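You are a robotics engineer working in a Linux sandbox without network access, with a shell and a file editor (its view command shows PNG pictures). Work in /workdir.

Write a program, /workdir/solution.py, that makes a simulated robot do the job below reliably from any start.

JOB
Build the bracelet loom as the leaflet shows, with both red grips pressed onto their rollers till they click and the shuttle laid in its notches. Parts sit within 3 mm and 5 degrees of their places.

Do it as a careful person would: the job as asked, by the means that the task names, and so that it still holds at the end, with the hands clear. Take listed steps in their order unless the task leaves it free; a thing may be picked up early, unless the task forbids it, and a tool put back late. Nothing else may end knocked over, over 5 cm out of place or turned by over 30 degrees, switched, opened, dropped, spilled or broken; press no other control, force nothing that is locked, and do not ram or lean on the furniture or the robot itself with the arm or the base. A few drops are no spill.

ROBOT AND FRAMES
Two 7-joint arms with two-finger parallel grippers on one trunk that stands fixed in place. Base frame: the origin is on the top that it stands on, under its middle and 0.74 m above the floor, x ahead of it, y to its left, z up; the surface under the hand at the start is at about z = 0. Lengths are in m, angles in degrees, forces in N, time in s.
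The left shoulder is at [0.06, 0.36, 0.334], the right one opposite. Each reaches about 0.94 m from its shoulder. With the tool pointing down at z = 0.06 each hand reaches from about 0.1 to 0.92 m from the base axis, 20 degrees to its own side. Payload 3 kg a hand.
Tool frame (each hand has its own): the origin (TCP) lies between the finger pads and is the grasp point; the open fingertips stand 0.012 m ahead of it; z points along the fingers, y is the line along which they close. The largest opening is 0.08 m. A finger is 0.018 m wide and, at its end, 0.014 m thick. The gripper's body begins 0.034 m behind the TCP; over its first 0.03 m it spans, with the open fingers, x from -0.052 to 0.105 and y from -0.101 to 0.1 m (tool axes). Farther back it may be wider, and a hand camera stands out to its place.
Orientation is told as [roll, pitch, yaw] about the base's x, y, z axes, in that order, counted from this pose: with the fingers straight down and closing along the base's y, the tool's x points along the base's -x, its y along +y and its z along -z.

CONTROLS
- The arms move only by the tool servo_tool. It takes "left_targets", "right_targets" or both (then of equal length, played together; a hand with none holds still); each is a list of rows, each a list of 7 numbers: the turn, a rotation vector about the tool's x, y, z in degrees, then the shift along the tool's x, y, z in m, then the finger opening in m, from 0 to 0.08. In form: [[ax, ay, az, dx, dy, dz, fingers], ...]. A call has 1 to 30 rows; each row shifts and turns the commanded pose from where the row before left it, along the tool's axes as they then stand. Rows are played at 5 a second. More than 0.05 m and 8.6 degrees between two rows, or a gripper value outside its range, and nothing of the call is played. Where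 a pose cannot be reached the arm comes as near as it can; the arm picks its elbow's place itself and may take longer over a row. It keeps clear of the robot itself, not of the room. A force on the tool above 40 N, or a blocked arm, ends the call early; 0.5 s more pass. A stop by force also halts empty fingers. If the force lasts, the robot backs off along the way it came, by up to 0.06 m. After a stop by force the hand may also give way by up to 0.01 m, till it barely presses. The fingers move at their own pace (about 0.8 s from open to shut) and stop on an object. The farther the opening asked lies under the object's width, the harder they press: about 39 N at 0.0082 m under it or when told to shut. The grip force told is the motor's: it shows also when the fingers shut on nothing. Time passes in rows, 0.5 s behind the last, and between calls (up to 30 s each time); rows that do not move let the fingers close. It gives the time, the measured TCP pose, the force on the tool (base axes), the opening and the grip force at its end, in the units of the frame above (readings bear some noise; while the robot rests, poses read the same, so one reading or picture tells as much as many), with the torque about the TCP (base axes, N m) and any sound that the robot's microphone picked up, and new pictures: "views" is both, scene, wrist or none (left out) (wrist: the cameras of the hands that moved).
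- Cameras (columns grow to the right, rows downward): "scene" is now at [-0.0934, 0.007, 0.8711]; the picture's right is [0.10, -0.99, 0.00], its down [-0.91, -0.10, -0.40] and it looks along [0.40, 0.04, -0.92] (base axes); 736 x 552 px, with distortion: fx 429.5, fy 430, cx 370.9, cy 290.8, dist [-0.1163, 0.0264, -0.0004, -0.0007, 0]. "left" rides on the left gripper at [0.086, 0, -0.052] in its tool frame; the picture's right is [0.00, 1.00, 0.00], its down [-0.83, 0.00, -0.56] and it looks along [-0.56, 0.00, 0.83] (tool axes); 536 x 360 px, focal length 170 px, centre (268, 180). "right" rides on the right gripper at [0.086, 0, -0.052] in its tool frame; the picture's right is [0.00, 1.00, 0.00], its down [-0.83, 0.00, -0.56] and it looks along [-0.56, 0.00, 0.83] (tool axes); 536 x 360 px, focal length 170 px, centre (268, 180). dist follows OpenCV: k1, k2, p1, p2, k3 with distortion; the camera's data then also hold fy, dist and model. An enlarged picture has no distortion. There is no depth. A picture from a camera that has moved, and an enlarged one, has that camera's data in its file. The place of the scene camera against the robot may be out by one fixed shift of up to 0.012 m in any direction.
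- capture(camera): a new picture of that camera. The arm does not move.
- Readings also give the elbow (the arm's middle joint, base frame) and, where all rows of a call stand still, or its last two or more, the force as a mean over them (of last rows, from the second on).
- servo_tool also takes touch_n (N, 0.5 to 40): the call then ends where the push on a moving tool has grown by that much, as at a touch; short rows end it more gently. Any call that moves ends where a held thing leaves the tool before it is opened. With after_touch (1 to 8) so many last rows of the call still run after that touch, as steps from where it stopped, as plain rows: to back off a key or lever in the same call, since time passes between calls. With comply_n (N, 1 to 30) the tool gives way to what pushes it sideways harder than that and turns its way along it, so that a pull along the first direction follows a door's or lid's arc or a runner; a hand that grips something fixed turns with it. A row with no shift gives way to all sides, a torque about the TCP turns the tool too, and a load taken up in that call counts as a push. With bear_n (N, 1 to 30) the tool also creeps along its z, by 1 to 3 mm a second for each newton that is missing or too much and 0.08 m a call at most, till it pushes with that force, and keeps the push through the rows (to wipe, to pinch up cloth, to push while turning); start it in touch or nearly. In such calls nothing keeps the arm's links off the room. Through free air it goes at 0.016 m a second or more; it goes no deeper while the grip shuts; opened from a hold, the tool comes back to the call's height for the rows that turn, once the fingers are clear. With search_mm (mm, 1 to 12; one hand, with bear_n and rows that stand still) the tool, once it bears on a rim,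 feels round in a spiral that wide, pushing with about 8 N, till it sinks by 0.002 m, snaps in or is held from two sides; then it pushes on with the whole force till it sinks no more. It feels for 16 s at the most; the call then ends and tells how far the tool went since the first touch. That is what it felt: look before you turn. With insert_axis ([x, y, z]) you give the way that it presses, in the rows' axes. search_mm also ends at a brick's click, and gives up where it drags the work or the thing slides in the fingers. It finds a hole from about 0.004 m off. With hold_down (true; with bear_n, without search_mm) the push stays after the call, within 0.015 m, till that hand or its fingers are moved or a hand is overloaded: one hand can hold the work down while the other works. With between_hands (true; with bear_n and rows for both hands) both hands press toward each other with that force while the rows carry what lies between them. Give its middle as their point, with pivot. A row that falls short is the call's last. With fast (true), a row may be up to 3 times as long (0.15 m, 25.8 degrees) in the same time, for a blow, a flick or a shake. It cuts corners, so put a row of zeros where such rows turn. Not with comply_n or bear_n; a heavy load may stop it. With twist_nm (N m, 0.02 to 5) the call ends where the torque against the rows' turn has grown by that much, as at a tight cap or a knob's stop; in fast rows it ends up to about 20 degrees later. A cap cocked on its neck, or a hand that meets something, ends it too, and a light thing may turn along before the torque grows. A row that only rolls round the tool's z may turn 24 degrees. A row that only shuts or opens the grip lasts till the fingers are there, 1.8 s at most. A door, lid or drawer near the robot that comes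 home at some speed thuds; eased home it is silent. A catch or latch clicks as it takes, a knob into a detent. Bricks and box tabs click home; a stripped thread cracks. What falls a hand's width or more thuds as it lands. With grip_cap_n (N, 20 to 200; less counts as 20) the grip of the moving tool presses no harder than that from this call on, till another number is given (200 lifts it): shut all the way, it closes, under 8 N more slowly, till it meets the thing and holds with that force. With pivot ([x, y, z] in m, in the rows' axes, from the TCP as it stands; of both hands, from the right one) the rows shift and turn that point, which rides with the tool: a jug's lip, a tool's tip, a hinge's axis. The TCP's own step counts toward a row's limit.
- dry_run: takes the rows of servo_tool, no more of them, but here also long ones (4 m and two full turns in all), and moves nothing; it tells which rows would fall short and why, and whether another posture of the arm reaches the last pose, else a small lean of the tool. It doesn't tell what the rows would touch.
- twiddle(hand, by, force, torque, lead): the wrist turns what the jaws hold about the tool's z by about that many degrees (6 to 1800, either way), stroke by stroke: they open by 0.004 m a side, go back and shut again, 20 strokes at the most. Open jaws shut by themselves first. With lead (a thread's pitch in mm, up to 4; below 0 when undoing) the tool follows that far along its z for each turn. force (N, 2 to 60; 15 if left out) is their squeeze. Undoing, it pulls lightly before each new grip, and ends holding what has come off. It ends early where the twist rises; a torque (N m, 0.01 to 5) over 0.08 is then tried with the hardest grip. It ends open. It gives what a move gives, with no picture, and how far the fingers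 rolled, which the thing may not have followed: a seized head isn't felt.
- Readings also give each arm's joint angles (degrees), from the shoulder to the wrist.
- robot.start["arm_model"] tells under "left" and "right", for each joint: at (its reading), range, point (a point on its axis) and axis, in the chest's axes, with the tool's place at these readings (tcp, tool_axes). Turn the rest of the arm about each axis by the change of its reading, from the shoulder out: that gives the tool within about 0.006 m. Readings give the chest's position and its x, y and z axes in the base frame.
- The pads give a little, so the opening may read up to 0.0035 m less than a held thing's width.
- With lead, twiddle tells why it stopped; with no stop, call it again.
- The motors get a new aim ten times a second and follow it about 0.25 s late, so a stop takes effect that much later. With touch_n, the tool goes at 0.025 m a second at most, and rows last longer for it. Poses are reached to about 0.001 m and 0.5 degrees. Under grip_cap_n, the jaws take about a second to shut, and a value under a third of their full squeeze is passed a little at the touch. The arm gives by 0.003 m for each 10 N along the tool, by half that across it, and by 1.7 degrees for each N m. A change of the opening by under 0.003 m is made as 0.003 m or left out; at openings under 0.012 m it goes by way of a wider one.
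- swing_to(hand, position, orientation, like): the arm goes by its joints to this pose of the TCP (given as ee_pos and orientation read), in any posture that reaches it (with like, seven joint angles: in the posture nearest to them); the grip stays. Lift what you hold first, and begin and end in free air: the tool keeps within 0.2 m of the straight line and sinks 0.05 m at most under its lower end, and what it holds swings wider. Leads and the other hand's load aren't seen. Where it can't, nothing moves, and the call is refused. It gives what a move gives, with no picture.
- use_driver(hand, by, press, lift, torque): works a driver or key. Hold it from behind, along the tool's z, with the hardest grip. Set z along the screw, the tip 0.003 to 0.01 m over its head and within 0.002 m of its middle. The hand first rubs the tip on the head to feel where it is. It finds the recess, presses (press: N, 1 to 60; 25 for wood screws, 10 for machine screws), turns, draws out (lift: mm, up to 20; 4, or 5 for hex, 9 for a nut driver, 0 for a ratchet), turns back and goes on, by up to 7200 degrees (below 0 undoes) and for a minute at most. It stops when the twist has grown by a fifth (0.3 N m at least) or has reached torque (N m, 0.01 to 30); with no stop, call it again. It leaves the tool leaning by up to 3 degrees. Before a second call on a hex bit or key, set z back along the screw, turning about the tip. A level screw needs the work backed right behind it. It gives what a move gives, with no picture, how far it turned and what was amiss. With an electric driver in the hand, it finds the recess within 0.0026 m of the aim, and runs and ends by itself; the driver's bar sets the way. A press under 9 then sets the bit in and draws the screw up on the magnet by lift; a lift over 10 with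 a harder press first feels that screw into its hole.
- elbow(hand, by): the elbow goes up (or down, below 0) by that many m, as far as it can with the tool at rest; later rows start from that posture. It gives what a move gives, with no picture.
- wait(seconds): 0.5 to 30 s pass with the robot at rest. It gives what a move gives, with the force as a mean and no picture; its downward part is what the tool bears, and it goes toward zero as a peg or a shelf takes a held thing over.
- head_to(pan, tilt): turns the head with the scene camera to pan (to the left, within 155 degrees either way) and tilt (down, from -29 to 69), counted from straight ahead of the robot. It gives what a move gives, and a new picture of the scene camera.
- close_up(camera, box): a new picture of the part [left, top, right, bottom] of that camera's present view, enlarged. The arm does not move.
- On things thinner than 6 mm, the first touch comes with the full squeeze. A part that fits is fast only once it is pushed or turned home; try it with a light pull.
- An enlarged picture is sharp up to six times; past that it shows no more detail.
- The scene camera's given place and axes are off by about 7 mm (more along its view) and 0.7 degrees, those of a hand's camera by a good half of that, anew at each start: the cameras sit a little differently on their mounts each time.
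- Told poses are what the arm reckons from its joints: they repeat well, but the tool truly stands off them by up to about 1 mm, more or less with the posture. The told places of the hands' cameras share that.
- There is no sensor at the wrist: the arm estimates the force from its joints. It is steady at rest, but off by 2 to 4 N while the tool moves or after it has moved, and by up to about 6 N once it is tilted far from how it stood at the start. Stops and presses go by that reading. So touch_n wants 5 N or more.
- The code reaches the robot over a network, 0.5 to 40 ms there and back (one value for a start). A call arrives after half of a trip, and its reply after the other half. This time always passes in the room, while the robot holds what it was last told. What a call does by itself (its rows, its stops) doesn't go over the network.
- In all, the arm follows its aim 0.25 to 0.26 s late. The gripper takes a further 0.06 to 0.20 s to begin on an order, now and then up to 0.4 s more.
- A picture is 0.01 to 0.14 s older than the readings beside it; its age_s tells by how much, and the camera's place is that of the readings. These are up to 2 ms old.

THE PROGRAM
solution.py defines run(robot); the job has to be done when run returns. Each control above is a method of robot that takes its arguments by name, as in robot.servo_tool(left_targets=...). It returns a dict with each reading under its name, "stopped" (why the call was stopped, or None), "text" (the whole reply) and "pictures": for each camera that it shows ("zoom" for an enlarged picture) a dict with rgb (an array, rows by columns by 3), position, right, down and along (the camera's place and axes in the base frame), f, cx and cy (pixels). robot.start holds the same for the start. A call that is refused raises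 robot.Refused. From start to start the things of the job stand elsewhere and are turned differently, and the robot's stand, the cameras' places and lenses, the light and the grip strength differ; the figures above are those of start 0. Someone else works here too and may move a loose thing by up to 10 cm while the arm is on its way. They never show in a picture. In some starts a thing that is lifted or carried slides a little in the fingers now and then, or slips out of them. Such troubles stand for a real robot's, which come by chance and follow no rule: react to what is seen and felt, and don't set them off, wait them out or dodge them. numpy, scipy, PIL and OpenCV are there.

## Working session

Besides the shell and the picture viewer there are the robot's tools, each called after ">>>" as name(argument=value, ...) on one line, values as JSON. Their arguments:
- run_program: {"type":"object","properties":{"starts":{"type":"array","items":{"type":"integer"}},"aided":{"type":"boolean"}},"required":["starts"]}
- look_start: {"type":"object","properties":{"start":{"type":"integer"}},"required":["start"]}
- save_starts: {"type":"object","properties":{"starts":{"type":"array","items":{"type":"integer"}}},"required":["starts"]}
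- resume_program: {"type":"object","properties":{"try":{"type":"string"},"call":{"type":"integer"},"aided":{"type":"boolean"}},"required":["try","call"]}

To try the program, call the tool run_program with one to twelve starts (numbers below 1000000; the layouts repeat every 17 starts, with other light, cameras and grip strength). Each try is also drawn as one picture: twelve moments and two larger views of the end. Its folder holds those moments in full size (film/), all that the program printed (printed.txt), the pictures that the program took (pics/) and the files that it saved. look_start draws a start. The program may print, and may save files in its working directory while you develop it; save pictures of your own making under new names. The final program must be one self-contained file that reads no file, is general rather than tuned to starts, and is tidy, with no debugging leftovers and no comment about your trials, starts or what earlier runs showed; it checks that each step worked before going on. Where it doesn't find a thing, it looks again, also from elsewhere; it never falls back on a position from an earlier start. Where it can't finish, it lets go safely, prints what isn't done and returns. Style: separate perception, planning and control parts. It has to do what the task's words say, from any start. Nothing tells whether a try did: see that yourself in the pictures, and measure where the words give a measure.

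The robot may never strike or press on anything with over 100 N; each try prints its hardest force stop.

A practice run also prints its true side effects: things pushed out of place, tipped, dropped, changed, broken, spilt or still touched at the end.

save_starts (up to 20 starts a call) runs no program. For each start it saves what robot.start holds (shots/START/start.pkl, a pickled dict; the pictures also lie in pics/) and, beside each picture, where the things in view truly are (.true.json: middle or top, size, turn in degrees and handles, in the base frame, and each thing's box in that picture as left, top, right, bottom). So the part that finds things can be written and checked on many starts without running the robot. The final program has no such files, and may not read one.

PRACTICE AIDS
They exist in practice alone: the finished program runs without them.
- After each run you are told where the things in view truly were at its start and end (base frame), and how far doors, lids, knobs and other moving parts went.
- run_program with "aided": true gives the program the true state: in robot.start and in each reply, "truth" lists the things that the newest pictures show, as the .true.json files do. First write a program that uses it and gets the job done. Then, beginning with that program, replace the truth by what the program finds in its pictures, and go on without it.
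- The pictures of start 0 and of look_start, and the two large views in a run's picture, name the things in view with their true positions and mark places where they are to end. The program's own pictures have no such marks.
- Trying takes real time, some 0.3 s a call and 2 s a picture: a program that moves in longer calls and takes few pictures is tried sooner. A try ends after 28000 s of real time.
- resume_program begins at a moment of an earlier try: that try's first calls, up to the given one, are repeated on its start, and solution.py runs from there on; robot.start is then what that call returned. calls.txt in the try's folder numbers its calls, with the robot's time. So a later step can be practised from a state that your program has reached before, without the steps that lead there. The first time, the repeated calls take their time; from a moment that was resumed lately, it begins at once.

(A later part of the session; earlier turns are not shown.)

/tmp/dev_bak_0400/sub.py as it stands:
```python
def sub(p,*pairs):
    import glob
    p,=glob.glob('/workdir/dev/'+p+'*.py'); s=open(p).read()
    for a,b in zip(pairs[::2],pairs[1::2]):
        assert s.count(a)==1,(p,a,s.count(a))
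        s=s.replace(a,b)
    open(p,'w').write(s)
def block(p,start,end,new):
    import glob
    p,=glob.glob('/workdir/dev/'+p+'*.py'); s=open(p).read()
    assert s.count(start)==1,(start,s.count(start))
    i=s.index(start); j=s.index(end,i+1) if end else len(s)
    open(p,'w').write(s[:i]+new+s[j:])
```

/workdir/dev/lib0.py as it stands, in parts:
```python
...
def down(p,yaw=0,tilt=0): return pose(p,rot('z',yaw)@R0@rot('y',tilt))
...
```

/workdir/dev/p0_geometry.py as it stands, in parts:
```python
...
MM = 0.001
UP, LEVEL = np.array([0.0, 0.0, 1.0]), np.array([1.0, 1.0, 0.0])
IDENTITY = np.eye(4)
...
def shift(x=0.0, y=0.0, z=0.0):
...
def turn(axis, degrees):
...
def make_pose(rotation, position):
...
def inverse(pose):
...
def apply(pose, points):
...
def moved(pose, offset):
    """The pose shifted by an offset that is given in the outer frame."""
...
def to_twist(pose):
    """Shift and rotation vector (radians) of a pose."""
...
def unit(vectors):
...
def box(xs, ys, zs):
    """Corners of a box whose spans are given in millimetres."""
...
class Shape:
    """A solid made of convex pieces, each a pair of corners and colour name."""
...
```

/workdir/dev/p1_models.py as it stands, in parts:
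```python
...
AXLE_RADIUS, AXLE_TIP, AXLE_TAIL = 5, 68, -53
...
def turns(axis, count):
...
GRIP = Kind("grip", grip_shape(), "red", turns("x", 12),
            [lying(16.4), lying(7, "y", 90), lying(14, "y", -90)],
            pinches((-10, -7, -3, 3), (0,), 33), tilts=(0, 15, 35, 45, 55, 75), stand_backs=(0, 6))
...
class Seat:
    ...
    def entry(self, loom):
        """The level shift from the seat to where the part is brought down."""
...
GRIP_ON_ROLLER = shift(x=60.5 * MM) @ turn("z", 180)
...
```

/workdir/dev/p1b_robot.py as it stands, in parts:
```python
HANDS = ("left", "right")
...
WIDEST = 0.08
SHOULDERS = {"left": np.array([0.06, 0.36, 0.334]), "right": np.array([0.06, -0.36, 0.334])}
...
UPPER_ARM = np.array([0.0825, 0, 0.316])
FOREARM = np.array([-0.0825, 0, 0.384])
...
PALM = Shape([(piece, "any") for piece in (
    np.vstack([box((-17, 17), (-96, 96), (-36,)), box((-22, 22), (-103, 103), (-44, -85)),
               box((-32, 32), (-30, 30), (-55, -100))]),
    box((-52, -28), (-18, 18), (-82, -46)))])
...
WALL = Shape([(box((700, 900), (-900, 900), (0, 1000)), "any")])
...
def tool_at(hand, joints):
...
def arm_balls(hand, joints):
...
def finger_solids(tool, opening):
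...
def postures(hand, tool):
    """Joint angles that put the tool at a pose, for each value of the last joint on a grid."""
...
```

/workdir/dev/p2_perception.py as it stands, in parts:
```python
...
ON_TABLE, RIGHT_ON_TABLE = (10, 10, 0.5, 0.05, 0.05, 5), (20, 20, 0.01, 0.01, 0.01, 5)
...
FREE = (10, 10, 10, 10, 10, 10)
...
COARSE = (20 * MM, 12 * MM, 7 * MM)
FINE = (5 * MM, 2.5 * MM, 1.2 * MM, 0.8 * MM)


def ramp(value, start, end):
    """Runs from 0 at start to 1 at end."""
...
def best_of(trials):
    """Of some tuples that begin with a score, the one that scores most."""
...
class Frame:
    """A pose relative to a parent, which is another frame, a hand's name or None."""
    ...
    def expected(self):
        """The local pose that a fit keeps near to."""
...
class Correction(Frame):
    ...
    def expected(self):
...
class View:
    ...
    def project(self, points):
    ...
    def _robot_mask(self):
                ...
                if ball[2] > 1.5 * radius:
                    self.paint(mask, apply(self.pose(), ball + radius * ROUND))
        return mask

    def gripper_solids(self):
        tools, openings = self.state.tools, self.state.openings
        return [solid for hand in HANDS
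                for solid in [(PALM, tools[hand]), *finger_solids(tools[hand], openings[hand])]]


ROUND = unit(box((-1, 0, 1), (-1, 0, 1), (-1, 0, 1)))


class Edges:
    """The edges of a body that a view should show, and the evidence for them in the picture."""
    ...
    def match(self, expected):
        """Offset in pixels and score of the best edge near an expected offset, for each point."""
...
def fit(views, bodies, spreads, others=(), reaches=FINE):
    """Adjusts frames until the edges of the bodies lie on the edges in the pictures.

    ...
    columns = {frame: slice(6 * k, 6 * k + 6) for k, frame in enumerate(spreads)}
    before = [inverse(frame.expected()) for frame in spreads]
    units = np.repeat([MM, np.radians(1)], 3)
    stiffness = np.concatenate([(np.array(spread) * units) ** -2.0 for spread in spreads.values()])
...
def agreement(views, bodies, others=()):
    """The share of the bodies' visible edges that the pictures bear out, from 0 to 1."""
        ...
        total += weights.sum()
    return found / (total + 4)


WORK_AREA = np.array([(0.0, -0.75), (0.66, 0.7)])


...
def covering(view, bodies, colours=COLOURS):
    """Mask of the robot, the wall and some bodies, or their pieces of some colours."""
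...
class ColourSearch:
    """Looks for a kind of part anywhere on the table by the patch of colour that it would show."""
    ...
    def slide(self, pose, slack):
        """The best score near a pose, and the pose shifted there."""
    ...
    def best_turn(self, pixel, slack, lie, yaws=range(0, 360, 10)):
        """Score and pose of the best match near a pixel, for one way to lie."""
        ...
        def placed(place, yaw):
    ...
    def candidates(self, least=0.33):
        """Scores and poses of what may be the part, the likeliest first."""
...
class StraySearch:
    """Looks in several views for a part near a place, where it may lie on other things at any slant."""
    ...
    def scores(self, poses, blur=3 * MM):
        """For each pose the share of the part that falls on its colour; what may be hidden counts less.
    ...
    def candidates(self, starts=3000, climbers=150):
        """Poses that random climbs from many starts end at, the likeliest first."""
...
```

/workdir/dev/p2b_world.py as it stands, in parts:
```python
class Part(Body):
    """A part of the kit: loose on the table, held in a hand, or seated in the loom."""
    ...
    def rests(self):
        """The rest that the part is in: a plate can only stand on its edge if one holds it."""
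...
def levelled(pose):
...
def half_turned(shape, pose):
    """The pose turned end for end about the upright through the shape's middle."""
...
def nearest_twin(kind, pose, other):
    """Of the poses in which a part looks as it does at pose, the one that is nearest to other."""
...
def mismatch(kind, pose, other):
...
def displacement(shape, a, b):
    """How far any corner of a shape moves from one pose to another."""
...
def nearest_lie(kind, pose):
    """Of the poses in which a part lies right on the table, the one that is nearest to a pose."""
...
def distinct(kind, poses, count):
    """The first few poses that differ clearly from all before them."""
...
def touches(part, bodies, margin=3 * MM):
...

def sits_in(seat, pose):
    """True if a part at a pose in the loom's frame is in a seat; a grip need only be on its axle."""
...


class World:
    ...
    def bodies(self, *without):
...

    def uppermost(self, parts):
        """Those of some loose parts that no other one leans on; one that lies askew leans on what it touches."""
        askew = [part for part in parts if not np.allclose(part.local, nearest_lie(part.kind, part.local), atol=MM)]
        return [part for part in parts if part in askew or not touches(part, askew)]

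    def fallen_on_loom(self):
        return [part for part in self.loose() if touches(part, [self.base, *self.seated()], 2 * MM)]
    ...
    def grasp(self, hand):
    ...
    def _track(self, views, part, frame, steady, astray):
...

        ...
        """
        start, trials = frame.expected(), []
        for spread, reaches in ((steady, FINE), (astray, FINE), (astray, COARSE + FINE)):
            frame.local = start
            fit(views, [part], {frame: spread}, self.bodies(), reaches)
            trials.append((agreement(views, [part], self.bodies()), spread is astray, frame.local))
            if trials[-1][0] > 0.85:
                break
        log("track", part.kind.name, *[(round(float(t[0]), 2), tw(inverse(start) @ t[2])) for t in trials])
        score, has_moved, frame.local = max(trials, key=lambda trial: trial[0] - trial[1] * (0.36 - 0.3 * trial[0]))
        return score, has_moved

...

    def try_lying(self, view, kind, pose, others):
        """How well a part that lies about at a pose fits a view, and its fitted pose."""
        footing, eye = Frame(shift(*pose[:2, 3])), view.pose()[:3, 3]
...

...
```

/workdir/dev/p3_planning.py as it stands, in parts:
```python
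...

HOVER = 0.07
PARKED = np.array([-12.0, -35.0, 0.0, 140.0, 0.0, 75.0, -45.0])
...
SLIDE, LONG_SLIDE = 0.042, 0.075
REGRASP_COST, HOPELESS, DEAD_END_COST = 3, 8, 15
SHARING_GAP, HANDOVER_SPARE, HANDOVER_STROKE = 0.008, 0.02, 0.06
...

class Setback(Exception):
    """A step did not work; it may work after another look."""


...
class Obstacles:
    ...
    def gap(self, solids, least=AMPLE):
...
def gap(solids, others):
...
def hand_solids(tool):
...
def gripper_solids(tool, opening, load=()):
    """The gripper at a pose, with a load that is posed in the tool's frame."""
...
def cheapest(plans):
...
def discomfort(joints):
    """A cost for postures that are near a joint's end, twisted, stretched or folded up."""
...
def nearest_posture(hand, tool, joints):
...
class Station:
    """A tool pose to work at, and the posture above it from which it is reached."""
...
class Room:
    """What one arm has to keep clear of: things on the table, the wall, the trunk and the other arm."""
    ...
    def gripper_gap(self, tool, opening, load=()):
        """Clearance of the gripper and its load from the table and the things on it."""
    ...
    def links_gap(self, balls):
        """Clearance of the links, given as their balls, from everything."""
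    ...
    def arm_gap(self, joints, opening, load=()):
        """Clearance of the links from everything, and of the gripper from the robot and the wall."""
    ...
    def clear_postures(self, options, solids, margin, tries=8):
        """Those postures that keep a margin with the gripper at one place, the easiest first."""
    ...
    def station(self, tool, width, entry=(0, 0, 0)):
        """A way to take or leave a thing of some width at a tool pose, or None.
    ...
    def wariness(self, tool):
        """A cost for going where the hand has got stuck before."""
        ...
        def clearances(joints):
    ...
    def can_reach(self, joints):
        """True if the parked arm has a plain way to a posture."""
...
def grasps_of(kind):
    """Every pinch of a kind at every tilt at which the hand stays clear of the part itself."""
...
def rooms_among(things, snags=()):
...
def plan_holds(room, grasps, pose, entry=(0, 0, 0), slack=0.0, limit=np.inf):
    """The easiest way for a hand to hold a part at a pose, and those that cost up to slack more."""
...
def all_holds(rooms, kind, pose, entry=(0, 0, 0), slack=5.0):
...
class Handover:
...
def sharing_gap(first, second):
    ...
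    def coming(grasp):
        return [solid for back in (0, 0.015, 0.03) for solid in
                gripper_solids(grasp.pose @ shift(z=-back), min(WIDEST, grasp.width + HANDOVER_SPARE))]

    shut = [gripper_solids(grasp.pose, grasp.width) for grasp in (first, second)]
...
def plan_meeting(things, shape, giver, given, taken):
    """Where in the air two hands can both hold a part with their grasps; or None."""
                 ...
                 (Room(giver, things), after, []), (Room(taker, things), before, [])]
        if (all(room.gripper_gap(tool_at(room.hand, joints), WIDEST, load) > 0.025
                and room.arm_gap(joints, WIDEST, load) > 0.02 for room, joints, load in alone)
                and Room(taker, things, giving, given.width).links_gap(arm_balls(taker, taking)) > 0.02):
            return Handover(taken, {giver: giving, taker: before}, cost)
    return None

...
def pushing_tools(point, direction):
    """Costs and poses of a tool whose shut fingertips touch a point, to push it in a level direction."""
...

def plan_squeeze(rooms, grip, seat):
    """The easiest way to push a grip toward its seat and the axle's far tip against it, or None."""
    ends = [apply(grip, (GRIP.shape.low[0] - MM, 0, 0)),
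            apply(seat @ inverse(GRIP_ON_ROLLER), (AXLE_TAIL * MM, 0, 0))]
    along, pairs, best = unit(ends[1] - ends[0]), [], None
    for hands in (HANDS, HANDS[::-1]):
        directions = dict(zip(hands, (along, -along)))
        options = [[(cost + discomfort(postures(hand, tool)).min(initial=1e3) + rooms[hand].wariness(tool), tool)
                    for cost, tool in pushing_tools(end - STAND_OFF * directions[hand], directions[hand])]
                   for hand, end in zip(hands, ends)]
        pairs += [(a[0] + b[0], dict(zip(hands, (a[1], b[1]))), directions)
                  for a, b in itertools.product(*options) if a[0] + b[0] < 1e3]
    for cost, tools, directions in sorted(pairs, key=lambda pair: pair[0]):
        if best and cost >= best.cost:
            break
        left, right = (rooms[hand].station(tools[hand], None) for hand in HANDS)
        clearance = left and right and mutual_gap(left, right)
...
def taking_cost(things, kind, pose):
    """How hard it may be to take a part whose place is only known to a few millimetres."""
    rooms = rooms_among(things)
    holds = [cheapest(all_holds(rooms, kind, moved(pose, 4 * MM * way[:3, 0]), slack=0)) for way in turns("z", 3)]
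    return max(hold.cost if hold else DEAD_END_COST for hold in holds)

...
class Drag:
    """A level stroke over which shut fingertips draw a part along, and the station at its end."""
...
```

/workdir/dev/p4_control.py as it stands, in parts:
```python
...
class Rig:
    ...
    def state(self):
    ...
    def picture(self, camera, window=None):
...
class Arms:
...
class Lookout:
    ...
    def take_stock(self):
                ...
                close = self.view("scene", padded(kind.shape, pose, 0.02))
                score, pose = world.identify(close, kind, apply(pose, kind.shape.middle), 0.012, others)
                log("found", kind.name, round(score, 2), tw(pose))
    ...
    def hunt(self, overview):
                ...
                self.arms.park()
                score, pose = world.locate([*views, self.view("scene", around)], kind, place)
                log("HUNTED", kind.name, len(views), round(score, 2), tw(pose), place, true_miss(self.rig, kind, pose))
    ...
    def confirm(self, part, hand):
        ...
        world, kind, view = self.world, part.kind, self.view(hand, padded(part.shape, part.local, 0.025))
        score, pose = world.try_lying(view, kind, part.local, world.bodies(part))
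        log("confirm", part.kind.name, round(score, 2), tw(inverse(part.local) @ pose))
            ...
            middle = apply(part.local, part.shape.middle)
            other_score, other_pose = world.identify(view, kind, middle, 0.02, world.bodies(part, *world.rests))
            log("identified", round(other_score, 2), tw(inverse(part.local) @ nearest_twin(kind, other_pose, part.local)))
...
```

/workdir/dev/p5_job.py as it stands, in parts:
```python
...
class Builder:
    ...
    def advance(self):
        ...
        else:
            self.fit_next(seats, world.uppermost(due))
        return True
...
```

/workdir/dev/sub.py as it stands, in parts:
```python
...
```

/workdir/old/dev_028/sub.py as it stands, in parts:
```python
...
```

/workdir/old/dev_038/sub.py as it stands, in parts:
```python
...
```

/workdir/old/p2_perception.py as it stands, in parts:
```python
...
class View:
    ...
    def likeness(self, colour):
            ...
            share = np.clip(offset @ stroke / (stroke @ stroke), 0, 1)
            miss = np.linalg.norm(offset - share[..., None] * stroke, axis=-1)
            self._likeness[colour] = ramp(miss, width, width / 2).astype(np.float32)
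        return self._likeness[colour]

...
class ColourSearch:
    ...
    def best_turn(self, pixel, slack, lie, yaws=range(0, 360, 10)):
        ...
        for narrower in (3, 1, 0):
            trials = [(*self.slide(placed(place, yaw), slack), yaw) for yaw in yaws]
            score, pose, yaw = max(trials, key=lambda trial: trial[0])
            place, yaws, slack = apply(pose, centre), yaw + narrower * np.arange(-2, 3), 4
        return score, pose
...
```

```bash
cd /workdir && cat > dev/long.py <<'EOF'
import glob,re,sys
for p in sorted(glob.glob('/workdir/dev/p[0-9]*.py')):
    if sys.argv[1:] and not any(a in p for a in sys.argv[1:]): continue
    for i,l in enumerate(open(p).read().split('\n')):
        if len(l)>100 and not re.match(r'\s*(if views: )?(log|show|checkpoint)\(',l): print(f'{p[13:16]}{i+1}|{l}')
EOF
python dev/long.py p1 p2
```

```text
p1_23|    pieces += [box((-140, 140), ys, heights) for ys in ((-66, -outer), (-inner, inner), (outer, 66))]
p1_94|    return Shape([(apply(turn("x", -27), piece), colour) for piece, colour in pieces] + [(prop, "any")])
p1b77|    q4 = np.arccos(bend.clip(-1, 1)) + np.arcsin(UPPER_ARM[0] / upper) - np.arcsin(FOREARM[0] / fore)
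p2_163|            self._misses[colour] = np.linalg.norm(offset - share[..., None] * stroke, axis=-1) / width
p2_221|        solids = [(other.shape, other.pose(view.state.tools)) for other in others if other is not body]
p2_259|        peaks = (self.slope >= np.roll(self.slope, 1, 1)) & (self.slope > np.roll(self.slope, -1, 1))
p2_309|        drift = np.concatenate([to_twist(back @ frame.local) for back, frame in zip(before, spreads)])
p2_350|    mask, solids = view.covered.copy(), [(body.shape, body.pose(view.state.tools)) for body in bodies]
p2_364|    """Middle pixel and half size of each patch that may be a part of some radius, the largest first."""
p2_423|            score, pose, yaw = best_of((*self.slide(placed(place, yaw), slack), yaw) for yaw in yaws)
p2_436|    """Looks in several views for a part near a place, where it may lie on other things at any slant."""
p2_449|            distances = [cv2.distanceTransform(np.uint8(mask == 0), cv2.DIST_L2, 3) for mask in masks]
p2_450|            self.clues.append((view, points, np.array(distances) / view.scale(place), covering(view, known)))
p2_453|        """For each pose the share of the part that falls on its colour; what may be hidden counts less.
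p2_465|            borne_out += (np.maximum(on_colour, 0.35 * covered[rows, columns]) * above_table).sum(axis=0)
p2_480|                             random.normal(0, 0.02 + radius / 6, (starts, 3)), Rotation.random(starts, random))
p2b67|    """True if a part at a pose in the loom's frame is in a seat; a grip need only be on its axle."""
p2b96|        """Those of some loose parts that no other one leans on; one that lies askew leans on what it touches."""
p2b97|        askew = [part for part in parts if not np.allclose(part.local, nearest_lie(part.kind, part.local), atol=MM)]
p2b151|        """Fits the loom as the first view has it, and the other views to that; returns the agreement."""
p2b171|        score, has_moved, frame.local = max(trials, key=lambda trial: trial[0] - trial[1] * (0.36 - 0.3 * trial[0]))
p2b213|        hits = [search.best_turn(view.project(place), int(slack * scale) + 2, lie) for lie in kind.lies]
p2b215|        poses += [search.slide(half_turned(kind.shape, pose), int(0.02 * scale))[1] for pose in poses
p2b221|        search, middle = StraySearch(views, kind.shape, place, self.bodies()), shift(*kind.shape.middle)
p2b224|            footing, others = Frame(shift(*(pose @ middle)[:3, 3])), self.bodies() + Part(kind, pose).rests()
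p2b227|            return agreement(views[:4], [part], others) * search.scores(part.pose()[None])[0], part.pose()
p2b230|        _, usual = self.identify(views[0], kind, (guesses[0] @ middle)[:3, 3], 0.03, self.bodies(*self.rests))
p2b233|            variants = [best @ middle @ turn(axis, angle) @ inverse(middle) for axis in "xyz" for angle in angles]
p2b235|        flat_score, flat = best_of(trial(pose, RIGHT_ON_TABLE) for pose in (usual, nearest_lie(kind, best)))
```

```bash
cd /workdir && cat > /tmp/e2.py <<'EOF'
exec(open('dev/sub.py').read())
sub('p1_','''    pieces += [box((-140, 140), ys, heights) for ys in ((-66, -outer), (-inner, inner), (outer, 66))]
''','''    pieces += [box((-140, 140), ys, heights)
               for ys in ((-66, -outer), (-inner, inner), (outer, 66))]
''','''    return Shape([(apply(turn("x", -27), piece), colour) for piece, colour in pieces] + [(prop, "any")])
''','''    board = [(apply(turn("x", -27), piece), colour) for piece, colour in pieces]
    return Shape(board + [(prop, "any")])
''')
sub('p1b','''    q4 = np.arccos(bend.clip(-1, 1)) + np.arcsin(UPPER_ARM[0] / upper) - np.arcsin(FOREARM[0] / fore)
''','''    crank = np.arcsin(UPPER_ARM[0] / upper) - np.arcsin(FOREARM[0] / fore)
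    q4 = np.arccos(bend.clip(-1, 1)) + crank
''')
sub('p2_','''            self._misses[colour] = np.linalg.norm(offset - share[..., None] * stroke, axis=-1) / width
''','''            miss = np.linalg.norm(offset - share[..., None] * stroke, axis=-1)
            self._misses[colour] = miss / width
''','''        solids = [(other.shape, other.pose(view.state.tools)) for other in others if other is not body]
        for solid, place in [(shape, pose), *solids, *view.gripper_solids()]:
''','''        for solid, place in view.solids([body, *(other for other in others if other is not body)]):
''','''    def gripper_solids(self):
        tools, openings = self.state.tools, self.state.openings
        return [solid for hand in HANDS
                for solid in [(PALM, tools[hand]), *finger_solids(tools[hand], openings[hand])]]
''','''    def solids(self, bodies):
        """Shapes and poses of some bodies and of both grippers at the moment of the picture."""
        tools, openings = self.state.tools, self.state.openings
        solids = [(body.shape, body.pose(tools)) for body in bodies]
        for hand in HANDS:
            solids += [(PALM, tools[hand]), *finger_solids(tools[hand], openings[hand])]
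        return solids
''','''

ROUND = unit(box((-1, 0, 1), (-1, 0, 1), (-1, 0, 1)))
''','','''FINE = (5 * MM, 2.5 * MM, 1.2 * MM, 0.8 * MM)
''','''FINE = (5 * MM, 2.5 * MM, 1.2 * MM, 0.8 * MM)
WORK_AREA = np.array([(0.0, -0.75), (0.66, 0.7)])
UNIT_BALL = unit(box((-1, 0, 1), (-1, 0, 1), (-1, 0, 1)))
''','''    return found / (total + 4)


WORK_AREA = np.array([(0.0, -0.75), (0.66, 0.7)])
''','''    return found / (total + 4)
''','radius * ROUND','radius * UNIT_BALL',
'''        peaks = (self.slope >= np.roll(self.slope, 1, 1)) & (self.slope > np.roll(self.slope, -1, 1))
''','''        before, after = np.roll(self.slope, 1, axis=1), np.roll(self.slope, -1, axis=1)
        peaks = (self.slope >= before) & (self.slope > after)
''','''    before = [inverse(frame.expected()) for frame in spreads]
''','''    back = {frame: inverse(frame.expected()) for frame in spreads}
''','''[to_twist(back @ frame.local) for back, frame in zip(before, spreads)]''','''[to_twist(back[frame] @ frame.local) for frame in spreads]''',
'''    mask, solids = view.covered.copy(), [(body.shape, body.pose(view.state.tools)) for body in bodies]
    for shape, pose in [*solids, *view.gripper_solids(), (WALL, IDENTITY)]:
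''','''    mask = view.covered.copy()
    for shape, pose in [*view.solids(bodies), (WALL, IDENTITY)]:
''','Middle pixel and half size of each patch that may be a part of some radius, the largest first.','Middle pixel and half size of each patch that may be a part of a radius, largest first.',
'''            score, pose, yaw = best_of((*self.slide(placed(place, yaw), slack), yaw) for yaw in yaws)
''','''            trials = [(*self.slide(placed(place, yaw), slack), yaw) for yaw in yaws]
            score, pose, yaw = best_of(trials)
''','Looks in several views for a part near a place, where it may lie on other things at any slant.','Looks in several views for a part near a place; it may lie on other things at any slant.',
'''            distances = [cv2.distanceTransform(np.uint8(mask == 0), cv2.DIST_L2, 3) for mask in masks]
            self.clues.append((view, points, np.array(distances) / view.scale(place), covering(view, known)))
''','''            distances = np.array([cv2.distanceTransform(np.uint8(mask == 0), cv2.DIST_L2, 3)
                                  for mask in masks])
            self.clues.append((view, points, distances / view.scale(place), covering(view, known)))
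''','''For each pose the share of the part that falls on its colour; what may be hidden counts less.

        A good deal of that colour has to be such as no known body accounts for.''','''For each pose the share of the part that falls on its colour.

        What may be hidden counts less, and a good deal of the colour has to be such as no known
        body accounts for.''',
'''            borne_out += (np.maximum(on_colour, 0.35 * covered[rows, columns]) * above_table).sum(axis=0)
''','''            credit = np.maximum(on_colour, 0.35 * covered[rows, columns])
            borne_out += (credit * above_table).sum(axis=0)
''','''                             random.normal(0, 0.02 + radius / 6, (starts, 3)), Rotation.random(starts, random))
''','''                             random.normal(0, 0.02 + radius / 6, (starts, 3)),
                             Rotation.random(starts, random))
''')
sub('p2b',"True if a part at a pose in the loom's frame is in a seat; a grip need only be on its axle.","True if a pose in the loom's frame is in a seat; a grip need only be on its axle.",
'''    def uppermost(self, parts):
        """Those of some loose parts that no other one leans on; one that lies askew leans on what it touches."""
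        askew = [part for part in parts if not np.allclose(part.local, nearest_lie(part.kind, part.local), atol=MM)]
        return [part for part in parts if part in askew or not touches(part, askew)]

''','','''def sits_in(''','''def uppermost(parts):
    """Those loose parts that no other one leans on; one that is askew leans on what it touches."""
    askew = [part for part in parts
             if not np.allclose(part.local, nearest_lie(part.kind, part.local), atol=MM)]
    return [part for part in parts if part in askew or not touches(part, askew)]


def sits_in(''','Fits the loom as the first view has it, and the other views to that; returns the agreement.','Fits the loom to the first view and the other views to that; returns the agreement.',
'''        start, trials = frame.expected(), []
''','''        start, trials = frame.expected(), []
''','''            trials.append((agreement(views, [part], self.bodies()), spread is astray, frame.local))
            if trials[-1][0] > 0.85:
                break
        log("track", part.kind.name, *[(round(float(t[0]), 2), tw(inverse(start) @ t[2])) for t in trials])
        score, has_moved, frame.local = max(trials, key=lambda trial: trial[0] - trial[1] * (0.36 - 0.3 * trial[0]))
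''','''            score, has_moved = agreement(views, [part], self.bodies()), spread is astray
            trials.append((score - has_moved * (0.36 - 0.3 * score), score, has_moved, frame.local))
            if score > 0.85:
                break
        log("track", part.kind.name, *[(round(float(t[1]), 2), tw(inverse(start) @ t[3])) for t in trials])
        _, score, has_moved, frame.local = best_of(trials)
''')
block('p2b','''
    def try_lying(''',None,'''

def try_lying(view, kind, pose, others):
    """How well a part that lies about at a pose fits a view, and its fitted pose."""
    footing, eye = Frame(shift(*pose[:2, 3])), view.pose()[:3, 3]
    part = Part(kind, inverse(footing.local) @ pose, footing)
    others = others + part.rests()
    depth_error = 6 * np.linalg.norm(pose[:3, 3] - eye) ** 2
    fit([view], [part], {footing: (10, 10, 0.3 + depth_error, 0.05, 0.05, 5)}, others)
    sight = part.pose()[:3, 3] - eye
    place = levelled(moved(footing.local, -sight * footing.local[2, 3] / sight[2]))
    return agreement([view], [part], others), place @ part.local


def identify(view, kind, place, slack, others):
    """Score and pose of the best fit of a part that lies on the table near a place."""
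    search, scale, pixel = ColourSearch(view, kind, others), view.scale(place), view.project(place)
    hits = [search.best_turn(pixel, int(slack * scale) + 2, lie) for lie in kind.lies]
    poses = [pose for score, pose in hits if score > best_of(hits)[0] - 0.2]
    poses += [search.slide(half_turned(kind.shape, pose), int(0.02 * scale))[1]
              for pose in poses if mismatch(kind, pose, half_turned(kind.shape, pose))[1] > 1]
    return best_of(try_lying(view, kind, pose, others) for pose in poses)


def locate(views, kind, place, world):
    """Score and pose of the best fit of a part that lies anyhow near a place."""
    search = StraySearch(views, kind.shape, place, world.bodies())
    middle, near_views = shift(*kind.shape.middle), views[:4]

    def trial(pose, spread=FREE):
        footing = Frame(shift(*(pose @ middle)[:3, 3]))
        part = Part(kind, inverse(footing.local) @ pose, footing)
        others = world.bodies() + Part(kind, pose).rests()
        fit(near_views, [part], {footing: spread}, others, COARSE[2:] + FINE)
        colour_score = search.scores(part.pose()[None])[0]
        return agreement(near_views, [part], others) * colour_score, part.pose()

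    guesses = distinct(kind, search.candidates(), 6)
    likeliest = apply(guesses[0], kind.shape.middle)
    _, usual = identify(views[0], kind, likeliest, 0.03, world.bodies(*world.rests))
    score, best = best_of(map(trial, [usual, *guesses]))
    for angles in ((180,), (-14, 14), (180,), (-7, 7)):
        variants = [best @ middle @ turn(axis, angle) @ inverse(middle)
                    for axis in "xyz" for angle in angles]
        score, best = best_of([(score, best), *map(trial, variants)])
    flats = usual, nearest_lie(kind, best)
    flat_score, flat = best_of(trial(pose, RIGHT_ON_TABLE) for pose in flats)
    change = displacement(kind.shape, nearest_twin(kind, flat, best), best)
    log("locate", kind.name, f"free {score:.2f} flat {flat_score:.2f} {change:.4f}")
    if flat_score > score - 0.05 - 0.2 * ramp(change, 6 * MM, 3 * MM):
        return max(score, flat_score), nearest_lie(kind, flat)
    return score, best
''')
sub('p4','world.identify(close','identify(close','world.identify(view','identify(view','world.try_lying(','try_lying(','* ROUND','* UNIT_BALL','world.locate([*views, self.view("scene", around)], kind, place)','locate([*views, self.view("scene", around)], kind, place, world)')
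sub('p5','world.uppermost(','uppermost(')
EOF
python /tmp/e2.py; python dev/long.py p1 p2; grep -ln "\.locate(\|\.identify(\|\.try_lying(\|ROUND" dev/*.py; python dev/long.py p3
```

```text
dev/t_hunt.py
dev/t_id.py
dev/t_scene.py
p3_81|    return hand_solids(tool) + finger_solids(tool, opening) + [(shape, tool @ pose) for shape, pose in load]
p3_89|    """The cheapest chain of clear links from node 0 to node 1; links are only tested when needed."""
p3_143|    """The way up from a tool pose: it runs at a slant, and may veer off once it is clear of the table."""
p3_163|    """What one arm has to keep clear of: things on the table, the wall, the trunk and the other arm."""
p3_195|        """Clearance of the links from everything, and of the gripper from the robot and the wall."""
p3_227|            closing, outward = tool[:3, 1] * bool(width), (tool[:3, 3] - SHOULDERS[self.hand]) * LEVEL
p3_254|        for joints, clearance in self.clear_postures(options, gripper_solids(tool, opening), 8 * MM):
p3_258|                cost = (discomfort(joints) + discomfort(hover)) / 2 + 4 * ramp(clearance, AMPLE, 8 * MM) ** 2
p3_259|                stations.append(Station(tool, lane, joints, hover, opening, cost + tight + self.wariness(tool)))
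p3_276|            return np.array([self.gripper_gap(tool, opening, load), self.arm_gap(joints, opening, load)])
p3_281|            if any((clearances(joints) < needed).any() for joints in random.permutation(steps[1:-1])):
p3_289|        scattered = (centre + random.normal(0, spread, 7) for centre in (start, goal, (start + goal) / 2)
p3_306|        """Postures above and beside the straight way between two postures, and on the way to parking."""
p3_327|                alike = sum(3 * ramp(abs((yaw - other + 180) % 360 - 180), 100, 0) for other, _ in chosen)
p3_330|        chosen += itertools.islice(((yaw, joints) for _, yaw, joints in options if room.can_reach(joints)), 1)
p3_342|        options.append((10 * distance + 8 * hidden.mean() - 4 * abs(unit(target - eye) @ worker[:3, 1]), tool))
p3_400|    return [hold for room in rooms.values() for hold in plan_holds(room, grasps_of(kind), pose, entry, slack)]
p3_409|    """How a part is taken and where it goes next: into its seat, onto the table or to the other hand.
p3_456|    for lie, spot, yaw in itertools.product(kind.lies[1 if kind.rest else 0:], spots, turns("z", 8)):
p3_468|    for space, breadth in itertools.product((radius, radius / 2, 0), (BOTH_HANDS_BREADTH, ONE_HAND_BREADTH)):
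p3_489|                gripper_solids(grasp.pose @ shift(z=-back), min(WIDEST, grasp.width + HANDOVER_SPARE))]
p3_493|    return least if least < SHARING_GAP else min(least, gap(coming(first), shut[1]), gap(coming(second), shut[0]))
p3_500|    abreast = make_pose(Rotation.align_vectors([(0, 1, 0)], [wrists[0] - wrists[1]])[0].as_matrix(), 0)
p3_509|        before, after = (nearest_posture(hand, pose @ grasps[hand] @ shift(z=-HANDOVER_STROKE), joints)
p3_517|                and Room(taker, things, giving, given.width).links_gap(arm_balls(taker, taking)) > 0.02):
p3_536|            meeting = plan_meeting(rooms[hold.hand].things, kind.shape, hold.hand, hold.grasp, taken)
p3_555|    """Costs and poses of a tool whose shut fingertips touch a point, to push it in a level direction."""
p3_557|    for back, aside, roll in itertools.product((5, 15, 30, 45), range(-40, 41, 20), range(0, 360, 90)):
p3_568|    """For each hand the station just off an end of a roller and the direction in which it pushes."""
p3_589|        options = [[(cost + discomfort(postures(hand, tool)).min(initial=1e3) + rooms[hand].wariness(tool), tool)
p3_590|                    for cost, tool in pushing_tools(end - STAND_OFF * directions[hand], directions[hand])]
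p3_614|        plans = [cheapest(all_holds(rooms_among(things + before), seat.kind, pose, seat.entry(loom), 0))]
p3_627|    holds = [cheapest(all_holds(rooms, kind, moved(pose, 4 * MM * way[:3, 0]), slack=0)) for way in turns("z", 3)]
p3_674|                best = cheapest([best, station and Drag(room.hand, station, stroke, cost + station.cost)])
p3_689|    """The best site for filling some seats; the base is only slid a little, where the arms need room."""
p3_692|    for (length, cost), direction, yaw in itertools.product(((SLIDE, 4), (LONG_SLIDE, 24)), directions, (0, -23, 23)):
```

```bash
cd /workdir && cat > /tmp/e3.py <<'EOF'
exec(open('dev/sub.py').read())
block('p3','HOVER = 0.07','class Setback','''# The posture in which an arm is out of the way and out of the scene camera's view of the table.
PARKED = np.array([-12.0, -35.0, 0.0, 140.0, 0.0, 75.0, -45.0])
# The height over its work from which a hand comes down, and its gap to a thing it is to push.
HOVER, STAND_OFF = 0.07, 6 * MM
# The clearance beyond which more is no gain, and those that gripper and arm keep when they swing.
AMPLE, ROOMY = 0.03, np.array([0.028, 0.02])
# Plans are compared by a cost that is about 1 for an easy move.
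REGRASP_COST, HOPELESS, DEAD_END_COST = 3, 8, 15
# Where both arms have the most room, and how far to the side a part may be put down.
CLEARING = np.array([0.42, 0.0])
BOTH_HANDS_BREADTH, ONE_HAND_BREADTH = 0.44, 0.54
# The costs of sliding the loom, by the length of the slide.
SLIDE_COSTS = {0.042: 4, 0.075: 24}
# In a handover: the gap between the hands, the spare opening, and the stroke of either hand.
SHARING_GAP, HANDOVER_SPARE, HANDOVER_STROKE = 0.008, 0.02, 0.06
MEETING_PLACES = ((0.33, 0, 0.17), (0.26, 0, 0.2), (0.33, 0, 0.26))


''')
sub('p3',
'''    return hand_solids(tool) + finger_solids(tool, opening) + [(shape, tool @ pose) for shape, pose in load]
''','''    carried = [(shape, tool @ pose) for shape, pose in load]
    return hand_solids(tool) + finger_solids(tool, opening) + carried
''',
'The cheapest chain of clear links from node 0 to node 1; links are only tested when needed.','The cheapest chain of clear links from node 0 to node 1; links are tested when needed.',
'The way up from a tool pose: it runs at a slant, and may veer off once it is clear of the table.','The way up from a tool pose: at a slant, and veering off once it is clear of the table.',
'What one arm has to keep clear of: things on the table, the wall, the trunk and the other arm.','What an arm has to keep clear of: things on the table, wall, trunk and the other arm.',
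'Clearance of the links from everything, and of the gripper from the robot and the wall.','Clearance of the links from everything, and of the gripper from robot and wall.',
'''            closing, outward = tool[:3, 1] * bool(width), (tool[:3, 3] - SHOULDERS[self.hand]) * LEVEL
''','''            closing = tool[:3, 1] * bool(width)
            outward = (tool[:3, 3] - SHOULDERS[self.hand]) * LEVEL
''',
'''        for joints, clearance in self.clear_postures(options, gripper_solids(tool, opening), 8 * MM):
''','''        solids = gripper_solids(tool, opening)
        for joints, clearance in self.clear_postures(options, solids, 8 * MM):
''',
'''                cost = (discomfort(joints) + discomfort(hover)) / 2 + 4 * ramp(clearance, AMPLE, 8 * MM) ** 2
                stations.append(Station(tool, lane, joints, hover, opening, cost + tight + self.wariness(tool)))
''','''                cost = (discomfort(joints) + discomfort(hover)) / 2 + self.wariness(tool)
                cost += tight + 4 * ramp(clearance, AMPLE, 8 * MM) ** 2
                stations.append(Station(tool, lane, joints, hover, opening, cost))
''',
'''            return np.array([self.gripper_gap(tool, opening, load), self.arm_gap(joints, opening, load)])
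''','''            return np.r_[self.gripper_gap(tool, opening, load), self.arm_gap(joints, opening, load)]
''',
'''            if any((clearances(joints) < needed).any() for joints in random.permutation(steps[1:-1])):
''','''            if any((clearances(step) < needed).any() for step in random.permutation(steps[1:-1])):
''',
'''        scattered = (centre + random.normal(0, spread, 7) for centre in (start, goal, (start + goal) / 2)
                     for spread in np.linspace(5, 35, 80))
''','''        scattered = (centre + random.normal(0, spread, 7)
                     for centre in (start, goal, (start + goal) / 2)
                     for spread in np.linspace(5, 35, 80))
''',
'Postures above and beside the straight way between two postures, and on the way to parking.','Postures above and beside the straight ways between start, goal and parking.',
'''                alike = sum(3 * ramp(abs((yaw - other + 180) % 360 - 180), 100, 0) for other, _ in chosen)
''','''                apart = np.array([(yaw - other + 180) % 360 - 180 for other, _ in chosen])
                alike = 3 * ramp(abs(apart), 100, 0).sum()
''',
'''        chosen += itertools.islice(((yaw, joints) for _, yaw, joints in options if room.can_reach(joints)), 1)
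''','''        in_reach = ((yaw, joints) for _, yaw, joints in options if room.can_reach(joints))
        chosen += itertools.islice(in_reach, 1)
''',
'''        options.append((10 * distance + 8 * hidden.mean() - 4 * abs(unit(target - eye) @ worker[:3, 1]), tool))
''','''        crosswise = abs(unit(target - eye) @ worker[:3, 1])
        options.append((10 * distance + 8 * hidden.mean() - 4 * crosswise, tool))
''',
'''    return [hold for room in rooms.values() for hold in plan_holds(room, grasps_of(kind), pose, entry, slack)]
''','''    return [hold for room in rooms.values()
            for hold in plan_holds(room, grasps_of(kind), pose, entry, slack)]
''',
'How a part is taken and where it goes next: into its seat, onto the table or to the other hand.','How a part is taken and where it goes next: to its seat, the table or the other hand.',
'''    for lie, spot, yaw in itertools.product(kind.lies[1 if kind.rest else 0:], spots, turns("z", 8)):
''','''    lies_without_rest = kind.lies[1:] if kind.rest else kind.lies
    for lie, spot, yaw in itertools.product(lies_without_rest, spots, turns("z", 8)):
''',
'''    for space, breadth in itertools.product((radius, radius / 2, 0), (BOTH_HANDS_BREADTH, ONE_HAND_BREADTH)):
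''','''    breadths = BOTH_HANDS_BREADTH, ONE_HAND_BREADTH
    for space, breadth in itertools.product((radius, radius / 2, 0), breadths):
''',
'''        return [solid for back in (0, 0.015, 0.03) for solid in
                gripper_solids(grasp.pose @ shift(z=-back), min(WIDEST, grasp.width + HANDOVER_SPARE))]
''','''        opening = min(WIDEST, grasp.width + HANDOVER_SPARE)
        return [solid for back in (0, 0.015, 0.03)
                for solid in gripper_solids(grasp.pose @ shift(z=-back), opening)]
''',
'''    return least if least < SHARING_GAP else min(least, gap(coming(first), shut[1]), gap(coming(second), shut[0]))
''','''    if least < SHARING_GAP:
        return least
    return min(least, gap(coming(first), shut[1]), gap(coming(second), shut[0]))
''',
'''    abreast = make_pose(Rotation.align_vectors([(0, 1, 0)], [wrists[0] - wrists[1]])[0].as_matrix(), 0)
    options = []
''','''    left_to_right, _ = Rotation.align_vectors([(0, 1, 0)], [wrists[0] - wrists[1]])
    abreast, options = make_pose(left_to_right.as_matrix(), 0), []
''',
'''        before, after = (nearest_posture(hand, pose @ grasps[hand] @ shift(z=-HANDOVER_STROKE), joints)
                         for hand, joints in ((taker, taking), (giver, giving)))
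''','''        before = nearest_posture(taker, pose @ taken.pose @ shift(z=-HANDOVER_STROKE), taking)
        after = nearest_posture(giver, pose @ given.pose @ shift(z=-HANDOVER_STROKE), giving)
''',
'''        if (all(room.gripper_gap(tool_at(room.hand, joints), WIDEST, load) > 0.025
                and room.arm_gap(joints, WIDEST, load) > 0.02 for room, joints, load in alone)
                and Room(taker, things, giving, given.width).links_gap(arm_balls(taker, taking)) > 0.02):
''','''        together = Room(taker, things, giving, given.width)
        if (all(room.gripper_gap(tool_at(room.hand, joints), WIDEST, load) > 0.025
                and room.arm_gap(joints, WIDEST, load) > 0.02 for room, joints, load in alone)
                and together.links_gap(arm_balls(taker, taking)) > 0.02):
''',
'''            meeting = plan_meeting(rooms[hold.hand].things, kind.shape, hold.hand, hold.grasp, taken)
''','''            things = rooms[hold.hand].things
            meeting = plan_meeting(things, kind.shape, hold.hand, hold.grasp, taken)
''',
'Costs and poses of a tool whose shut fingertips touch a point, to push it in a level direction.','Costs and poses of a tool whose shut fingertips can push a point in a level direction.',
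'''    for back, aside, roll in itertools.product((5, 15, 30, 45), range(-40, 41, 20), range(0, 360, 90)):
''','''    backs, asides, rolls = (5, 15, 30, 45), range(-40, 41, 20), range(0, 360, 90)
    for back, aside, roll in itertools.product(backs, asides, rolls):
''',
'For each hand the station just off an end of a roller and the direction in which it pushes.','For each hand the station just off an end of a roller and the direction of its push.')
block('p3','def plan_squeeze(','    for cost, tools, directions in sorted','''def plan_squeeze(rooms, grip, seat):
    """The easiest way to push a grip toward its seat and the axle's far tip against it, or None."""
    def pushes(hand, end, direction):
        for cost, tool in pushing_tools(end - STAND_OFF * direction, direction):
            easiest = discomfort(postures(hand, tool)).min(initial=1e3)
            yield cost + easiest + rooms[hand].wariness(tool), tool

    ends = [apply(grip, (GRIP.shape.low[0] - MM, 0, 0)),
            apply(seat @ inverse(GRIP_ON_ROLLER), (AXLE_TAIL * MM, 0, 0))]
    along, pairs, best = unit(ends[1] - ends[0]), [], None
    for hands in (HANDS, HANDS[::-1]):
        directions = dict(zip(hands, (along, -along)))
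        options = [pushes(hand, end, directions[hand]) for hand, end in zip(hands, ends)]
        pairs += [(a[0] + b[0], dict(zip(hands, (a[1], b[1]))), directions)
                  for a, b in itertools.product(*options) if a[0] + b[0] < 1e3]
''')
sub('p3',
'''        plans = [cheapest(all_holds(rooms_among(things + before), seat.kind, pose, seat.entry(loom), 0))]
''','''        rooms = rooms_among(things + before)
        plans = [cheapest(all_holds(rooms, seat.kind, pose, seat.entry(loom), slack=0))]
''',
'''    rooms = rooms_among(things)
    holds = [cheapest(all_holds(rooms, kind, moved(pose, 4 * MM * way[:3, 0]), slack=0)) for way in turns("z", 3)]
''','''    rooms, poses = rooms_among(things), [moved(pose, 4 * MM * way[:3, 0]) for way in turns("z", 3)]
    holds = [cheapest(all_holds(rooms, kind, nearby, slack=0)) for nearby in poses]
''',
'''                best = cheapest([best, station and Drag(room.hand, station, stroke, cost + station.cost)])
''','''                drag = station and Drag(room.hand, station, stroke, cost + station.cost)
                best = cheapest([best, drag])
''',
'The best site for filling some seats; the base is only slid a little, where the arms need room.','The best site for filling some seats; the base is only slid where the arms need room.',
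'''    for (length, cost), direction, yaw in itertools.product(((SLIDE, 4), (LONG_SLIDE, 24)), directions, (0, -23, 23)):
        end = moved(start @ turn("z", yaw), length * turn("z", direction)[:3, 0])
''','''    for length, direction, yaw in itertools.product(SLIDE_COSTS, directions, (0, -23, 23)):
        end = moved(start @ turn("z", yaw), length * turn("z", direction)[:3, 0])
        cost = SLIDE_COSTS[length]
''')
s=open('dev/p3_planning.py').read()
s=s.replace('1e3','IMPOSSIBLE').replace('REGRASP_COST, HOPELESS, DEAD_END_COST = 3, 8, 15','REGRASP_COST, HOPELESS, DEAD_END_COST, IMPOSSIBLE = 3, 8, 15, 1000')
open('dev/p3_planning.py','w').write(s)
sub('p3','''    cramped = 3 * ramp(room, np.array([30, 25, 30, 10, 30, 15, 30]), 0) ** 2 + IMPOSSIBLE * (room < 2.5)
''','''    wanted_room = np.array([30, 25, 30, 10, 30, 15, 30])
    cramped = 3 * ramp(room, wanted_room, 0) ** 2 + IMPOSSIBLE * (room < 2.5)
''')
EOF
python /tmp/e3.py; sed -i 's/w\.locate(\(.*\),place)/locate(\1,place,w)/' dev/t_hunt.py; grep -n "locate" dev/t_hunt.py; python dev/long.py p3
```

```text
5:    if a[0]=='locate': print(a[2],end=' ')
19:        s,T=locate([r.view(i) for i in ids],k,place,w)
```

```bash
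cd /workdir && python dev/long.py p4 p5
```

```text
p4_64|        twists = [to_twist(inverse(a) @ b) for a, b in itertools.pairwise([self.aims[hand], *poses])]
p4_65|        return [[*np.degrees(twist[3:]).tolist(), *twist[:3].tolist(), float(self.finger_aims[hand])]
p4_95|            steps = [moved(self.aims[hand], offset * min(1, k / count)) for k in range(1, count + 3)]
p4_130|        """Turns the joints evenly to a posture; where that is refused, leads the tool the same way."""
p4_176|        """Swings that bring the arms to their goals one after the other, in either order; or None."""
p4_246|        hits = [search.best_turn(view.project(np.array([x, y, 0.13])), 35, IDENTITY, (-98, -90, -82))
p4_270|        _, seen = ColourSearch(scene, BASE, []).slide(base.local, int(0.045 * scene.scale(around[0])))
p4_304|            for _, pose in ColourSearch(self.view("scene"), BASE, world.loose()).candidates(0.2)[:1]:
p4_312|        """Checks that a part sits in its seat, in doubt from more sides; if not, it is loose again."""
p4_348|            leads = patches(overview, unexplained(overview, kind.colour, world.bodies()), kind.shape.radius)
p4_383|            if ColourSearch(overview, part.kind, world.bodies(part, *world.rests)).is_gone(part.local):
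p4_391|        world, kind, view = self.world, part.kind, self.view(hand, padded(part.shape, part.local, 0.025))
p4_396|            other_score, other_pose = identify(view, kind, middle, 0.02, world.bodies(part, *world.rests))
p4_409|        views = views or [self.view(hand, padded(part.shape, part.pose(self.rig.state().tools), 0.025))]
p4_442|        """Notes the hands' stations if the work there meets a snag, unless a part has slipped out."""
p4_466|        rig.glide(hand, *(station.lane.above(rig.aims[hand], height) for height in (0.014, HOVER)), stride=0.015)
p4_489|        """Bears on a part with shut fingertips and draws it along; it then has to be found again."""
p4_523|        rig.play(hand, moved(rig.aims[hand], -rig.aims[hand][2, 3] * UP), stride=3 * MM, touch_n=TOUCH)
p4_535|        if not seen or separation(planned @ plan.grasp.pose, world.in_hand(giver) @ plan.grasp.pose)[0] > 4 * MM:
p4_543|            rig.fingers(leaver, rig.finger_aims[leaver] or min(WIDEST, rig.opening(leaver) + HANDOVER_SPARE))
p4_547|        """The tool pose that puts the held part at a pose, if that is still near the planned one."""
p4_589|            rig.play(hand, moved(rig.aims[hand], -(before + 3.5 * MM) * UP), stride=2 * MM, touch_n=TOUCH)
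p4_621|                is_in = self._slip_on(hand, seat, tool, cameras) if seat.kind is GRIP else self._feel_in(hand, tool)
p4_630|        self.eyes.inspect(part, self.eyes.measure_loom(cameras, padded(part.shape, part.pose(), 0.03)))
p4_639|            self.arms.travel({hand: station.hover_joints for hand, station in plan.stations.items()})
p4_654|        """Closes both hands in evenly, until there is a click, and draws them back; True if it came."""
p5_32|        """Where to slide the loom from a pose for the rollers and grips that are still to be done."""
p5_47|        """Plans the site unless the loom stands as planned; a bare base can be used either way round."""
p5_49|        if not site or min(displacement(BASE.shape, base.local, pose) for pose in (site.start, site.end)) > 2 * ASTRAY:
p5_57|        onward = all_holds(rooms_among(loom), kind, self.site.end @ seat.pose, seat.entry(self.site.end))
p5_64|        route = cheapest(plan_route(rooms, holds, seat, world.base.local) for seat in seats if seat.kind is kind)
p5_77|        """Draws one of some parts that cannot be gripped into the open; not far, if a rest may come along."""
p5_84|        raise Setback("the part that is due cannot be got at" if parts else "the part that is due is not found")
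p5_92|            routes |= {(part, seat): plan_route(rooms, holds, seat, world.base.local) for seat in seats}
p5_112|            built_in = [other for seat in seats_before(seats[0]) for other in world.loose(seat.kind)]
p5_113|            then = world.solids(part, world.base, *built_in) + loom_solids(self.site.end, seats_before(seats[-1]))
p5_114|            now, later = (taking_cost(things, part.kind, part.local) for things in (world.solids(part), then))
p5_121|        """The loose neighbours without which one of some parts could be gripped, the nearest first."""
p5_126|                if taking_cost(self.world.solids(part, *group), part.kind, part.local) < DEAD_END_COST:
p5_169|        views = self.eyes.views_of(padded(BASE.shape, moved(world.base.local, 0.04 * UP), 0.04), (0, 0))
p5_226|        undone += [f"the {part.seat.name} has not clicked" for part in world.seated() if part.awaits_click()]
```

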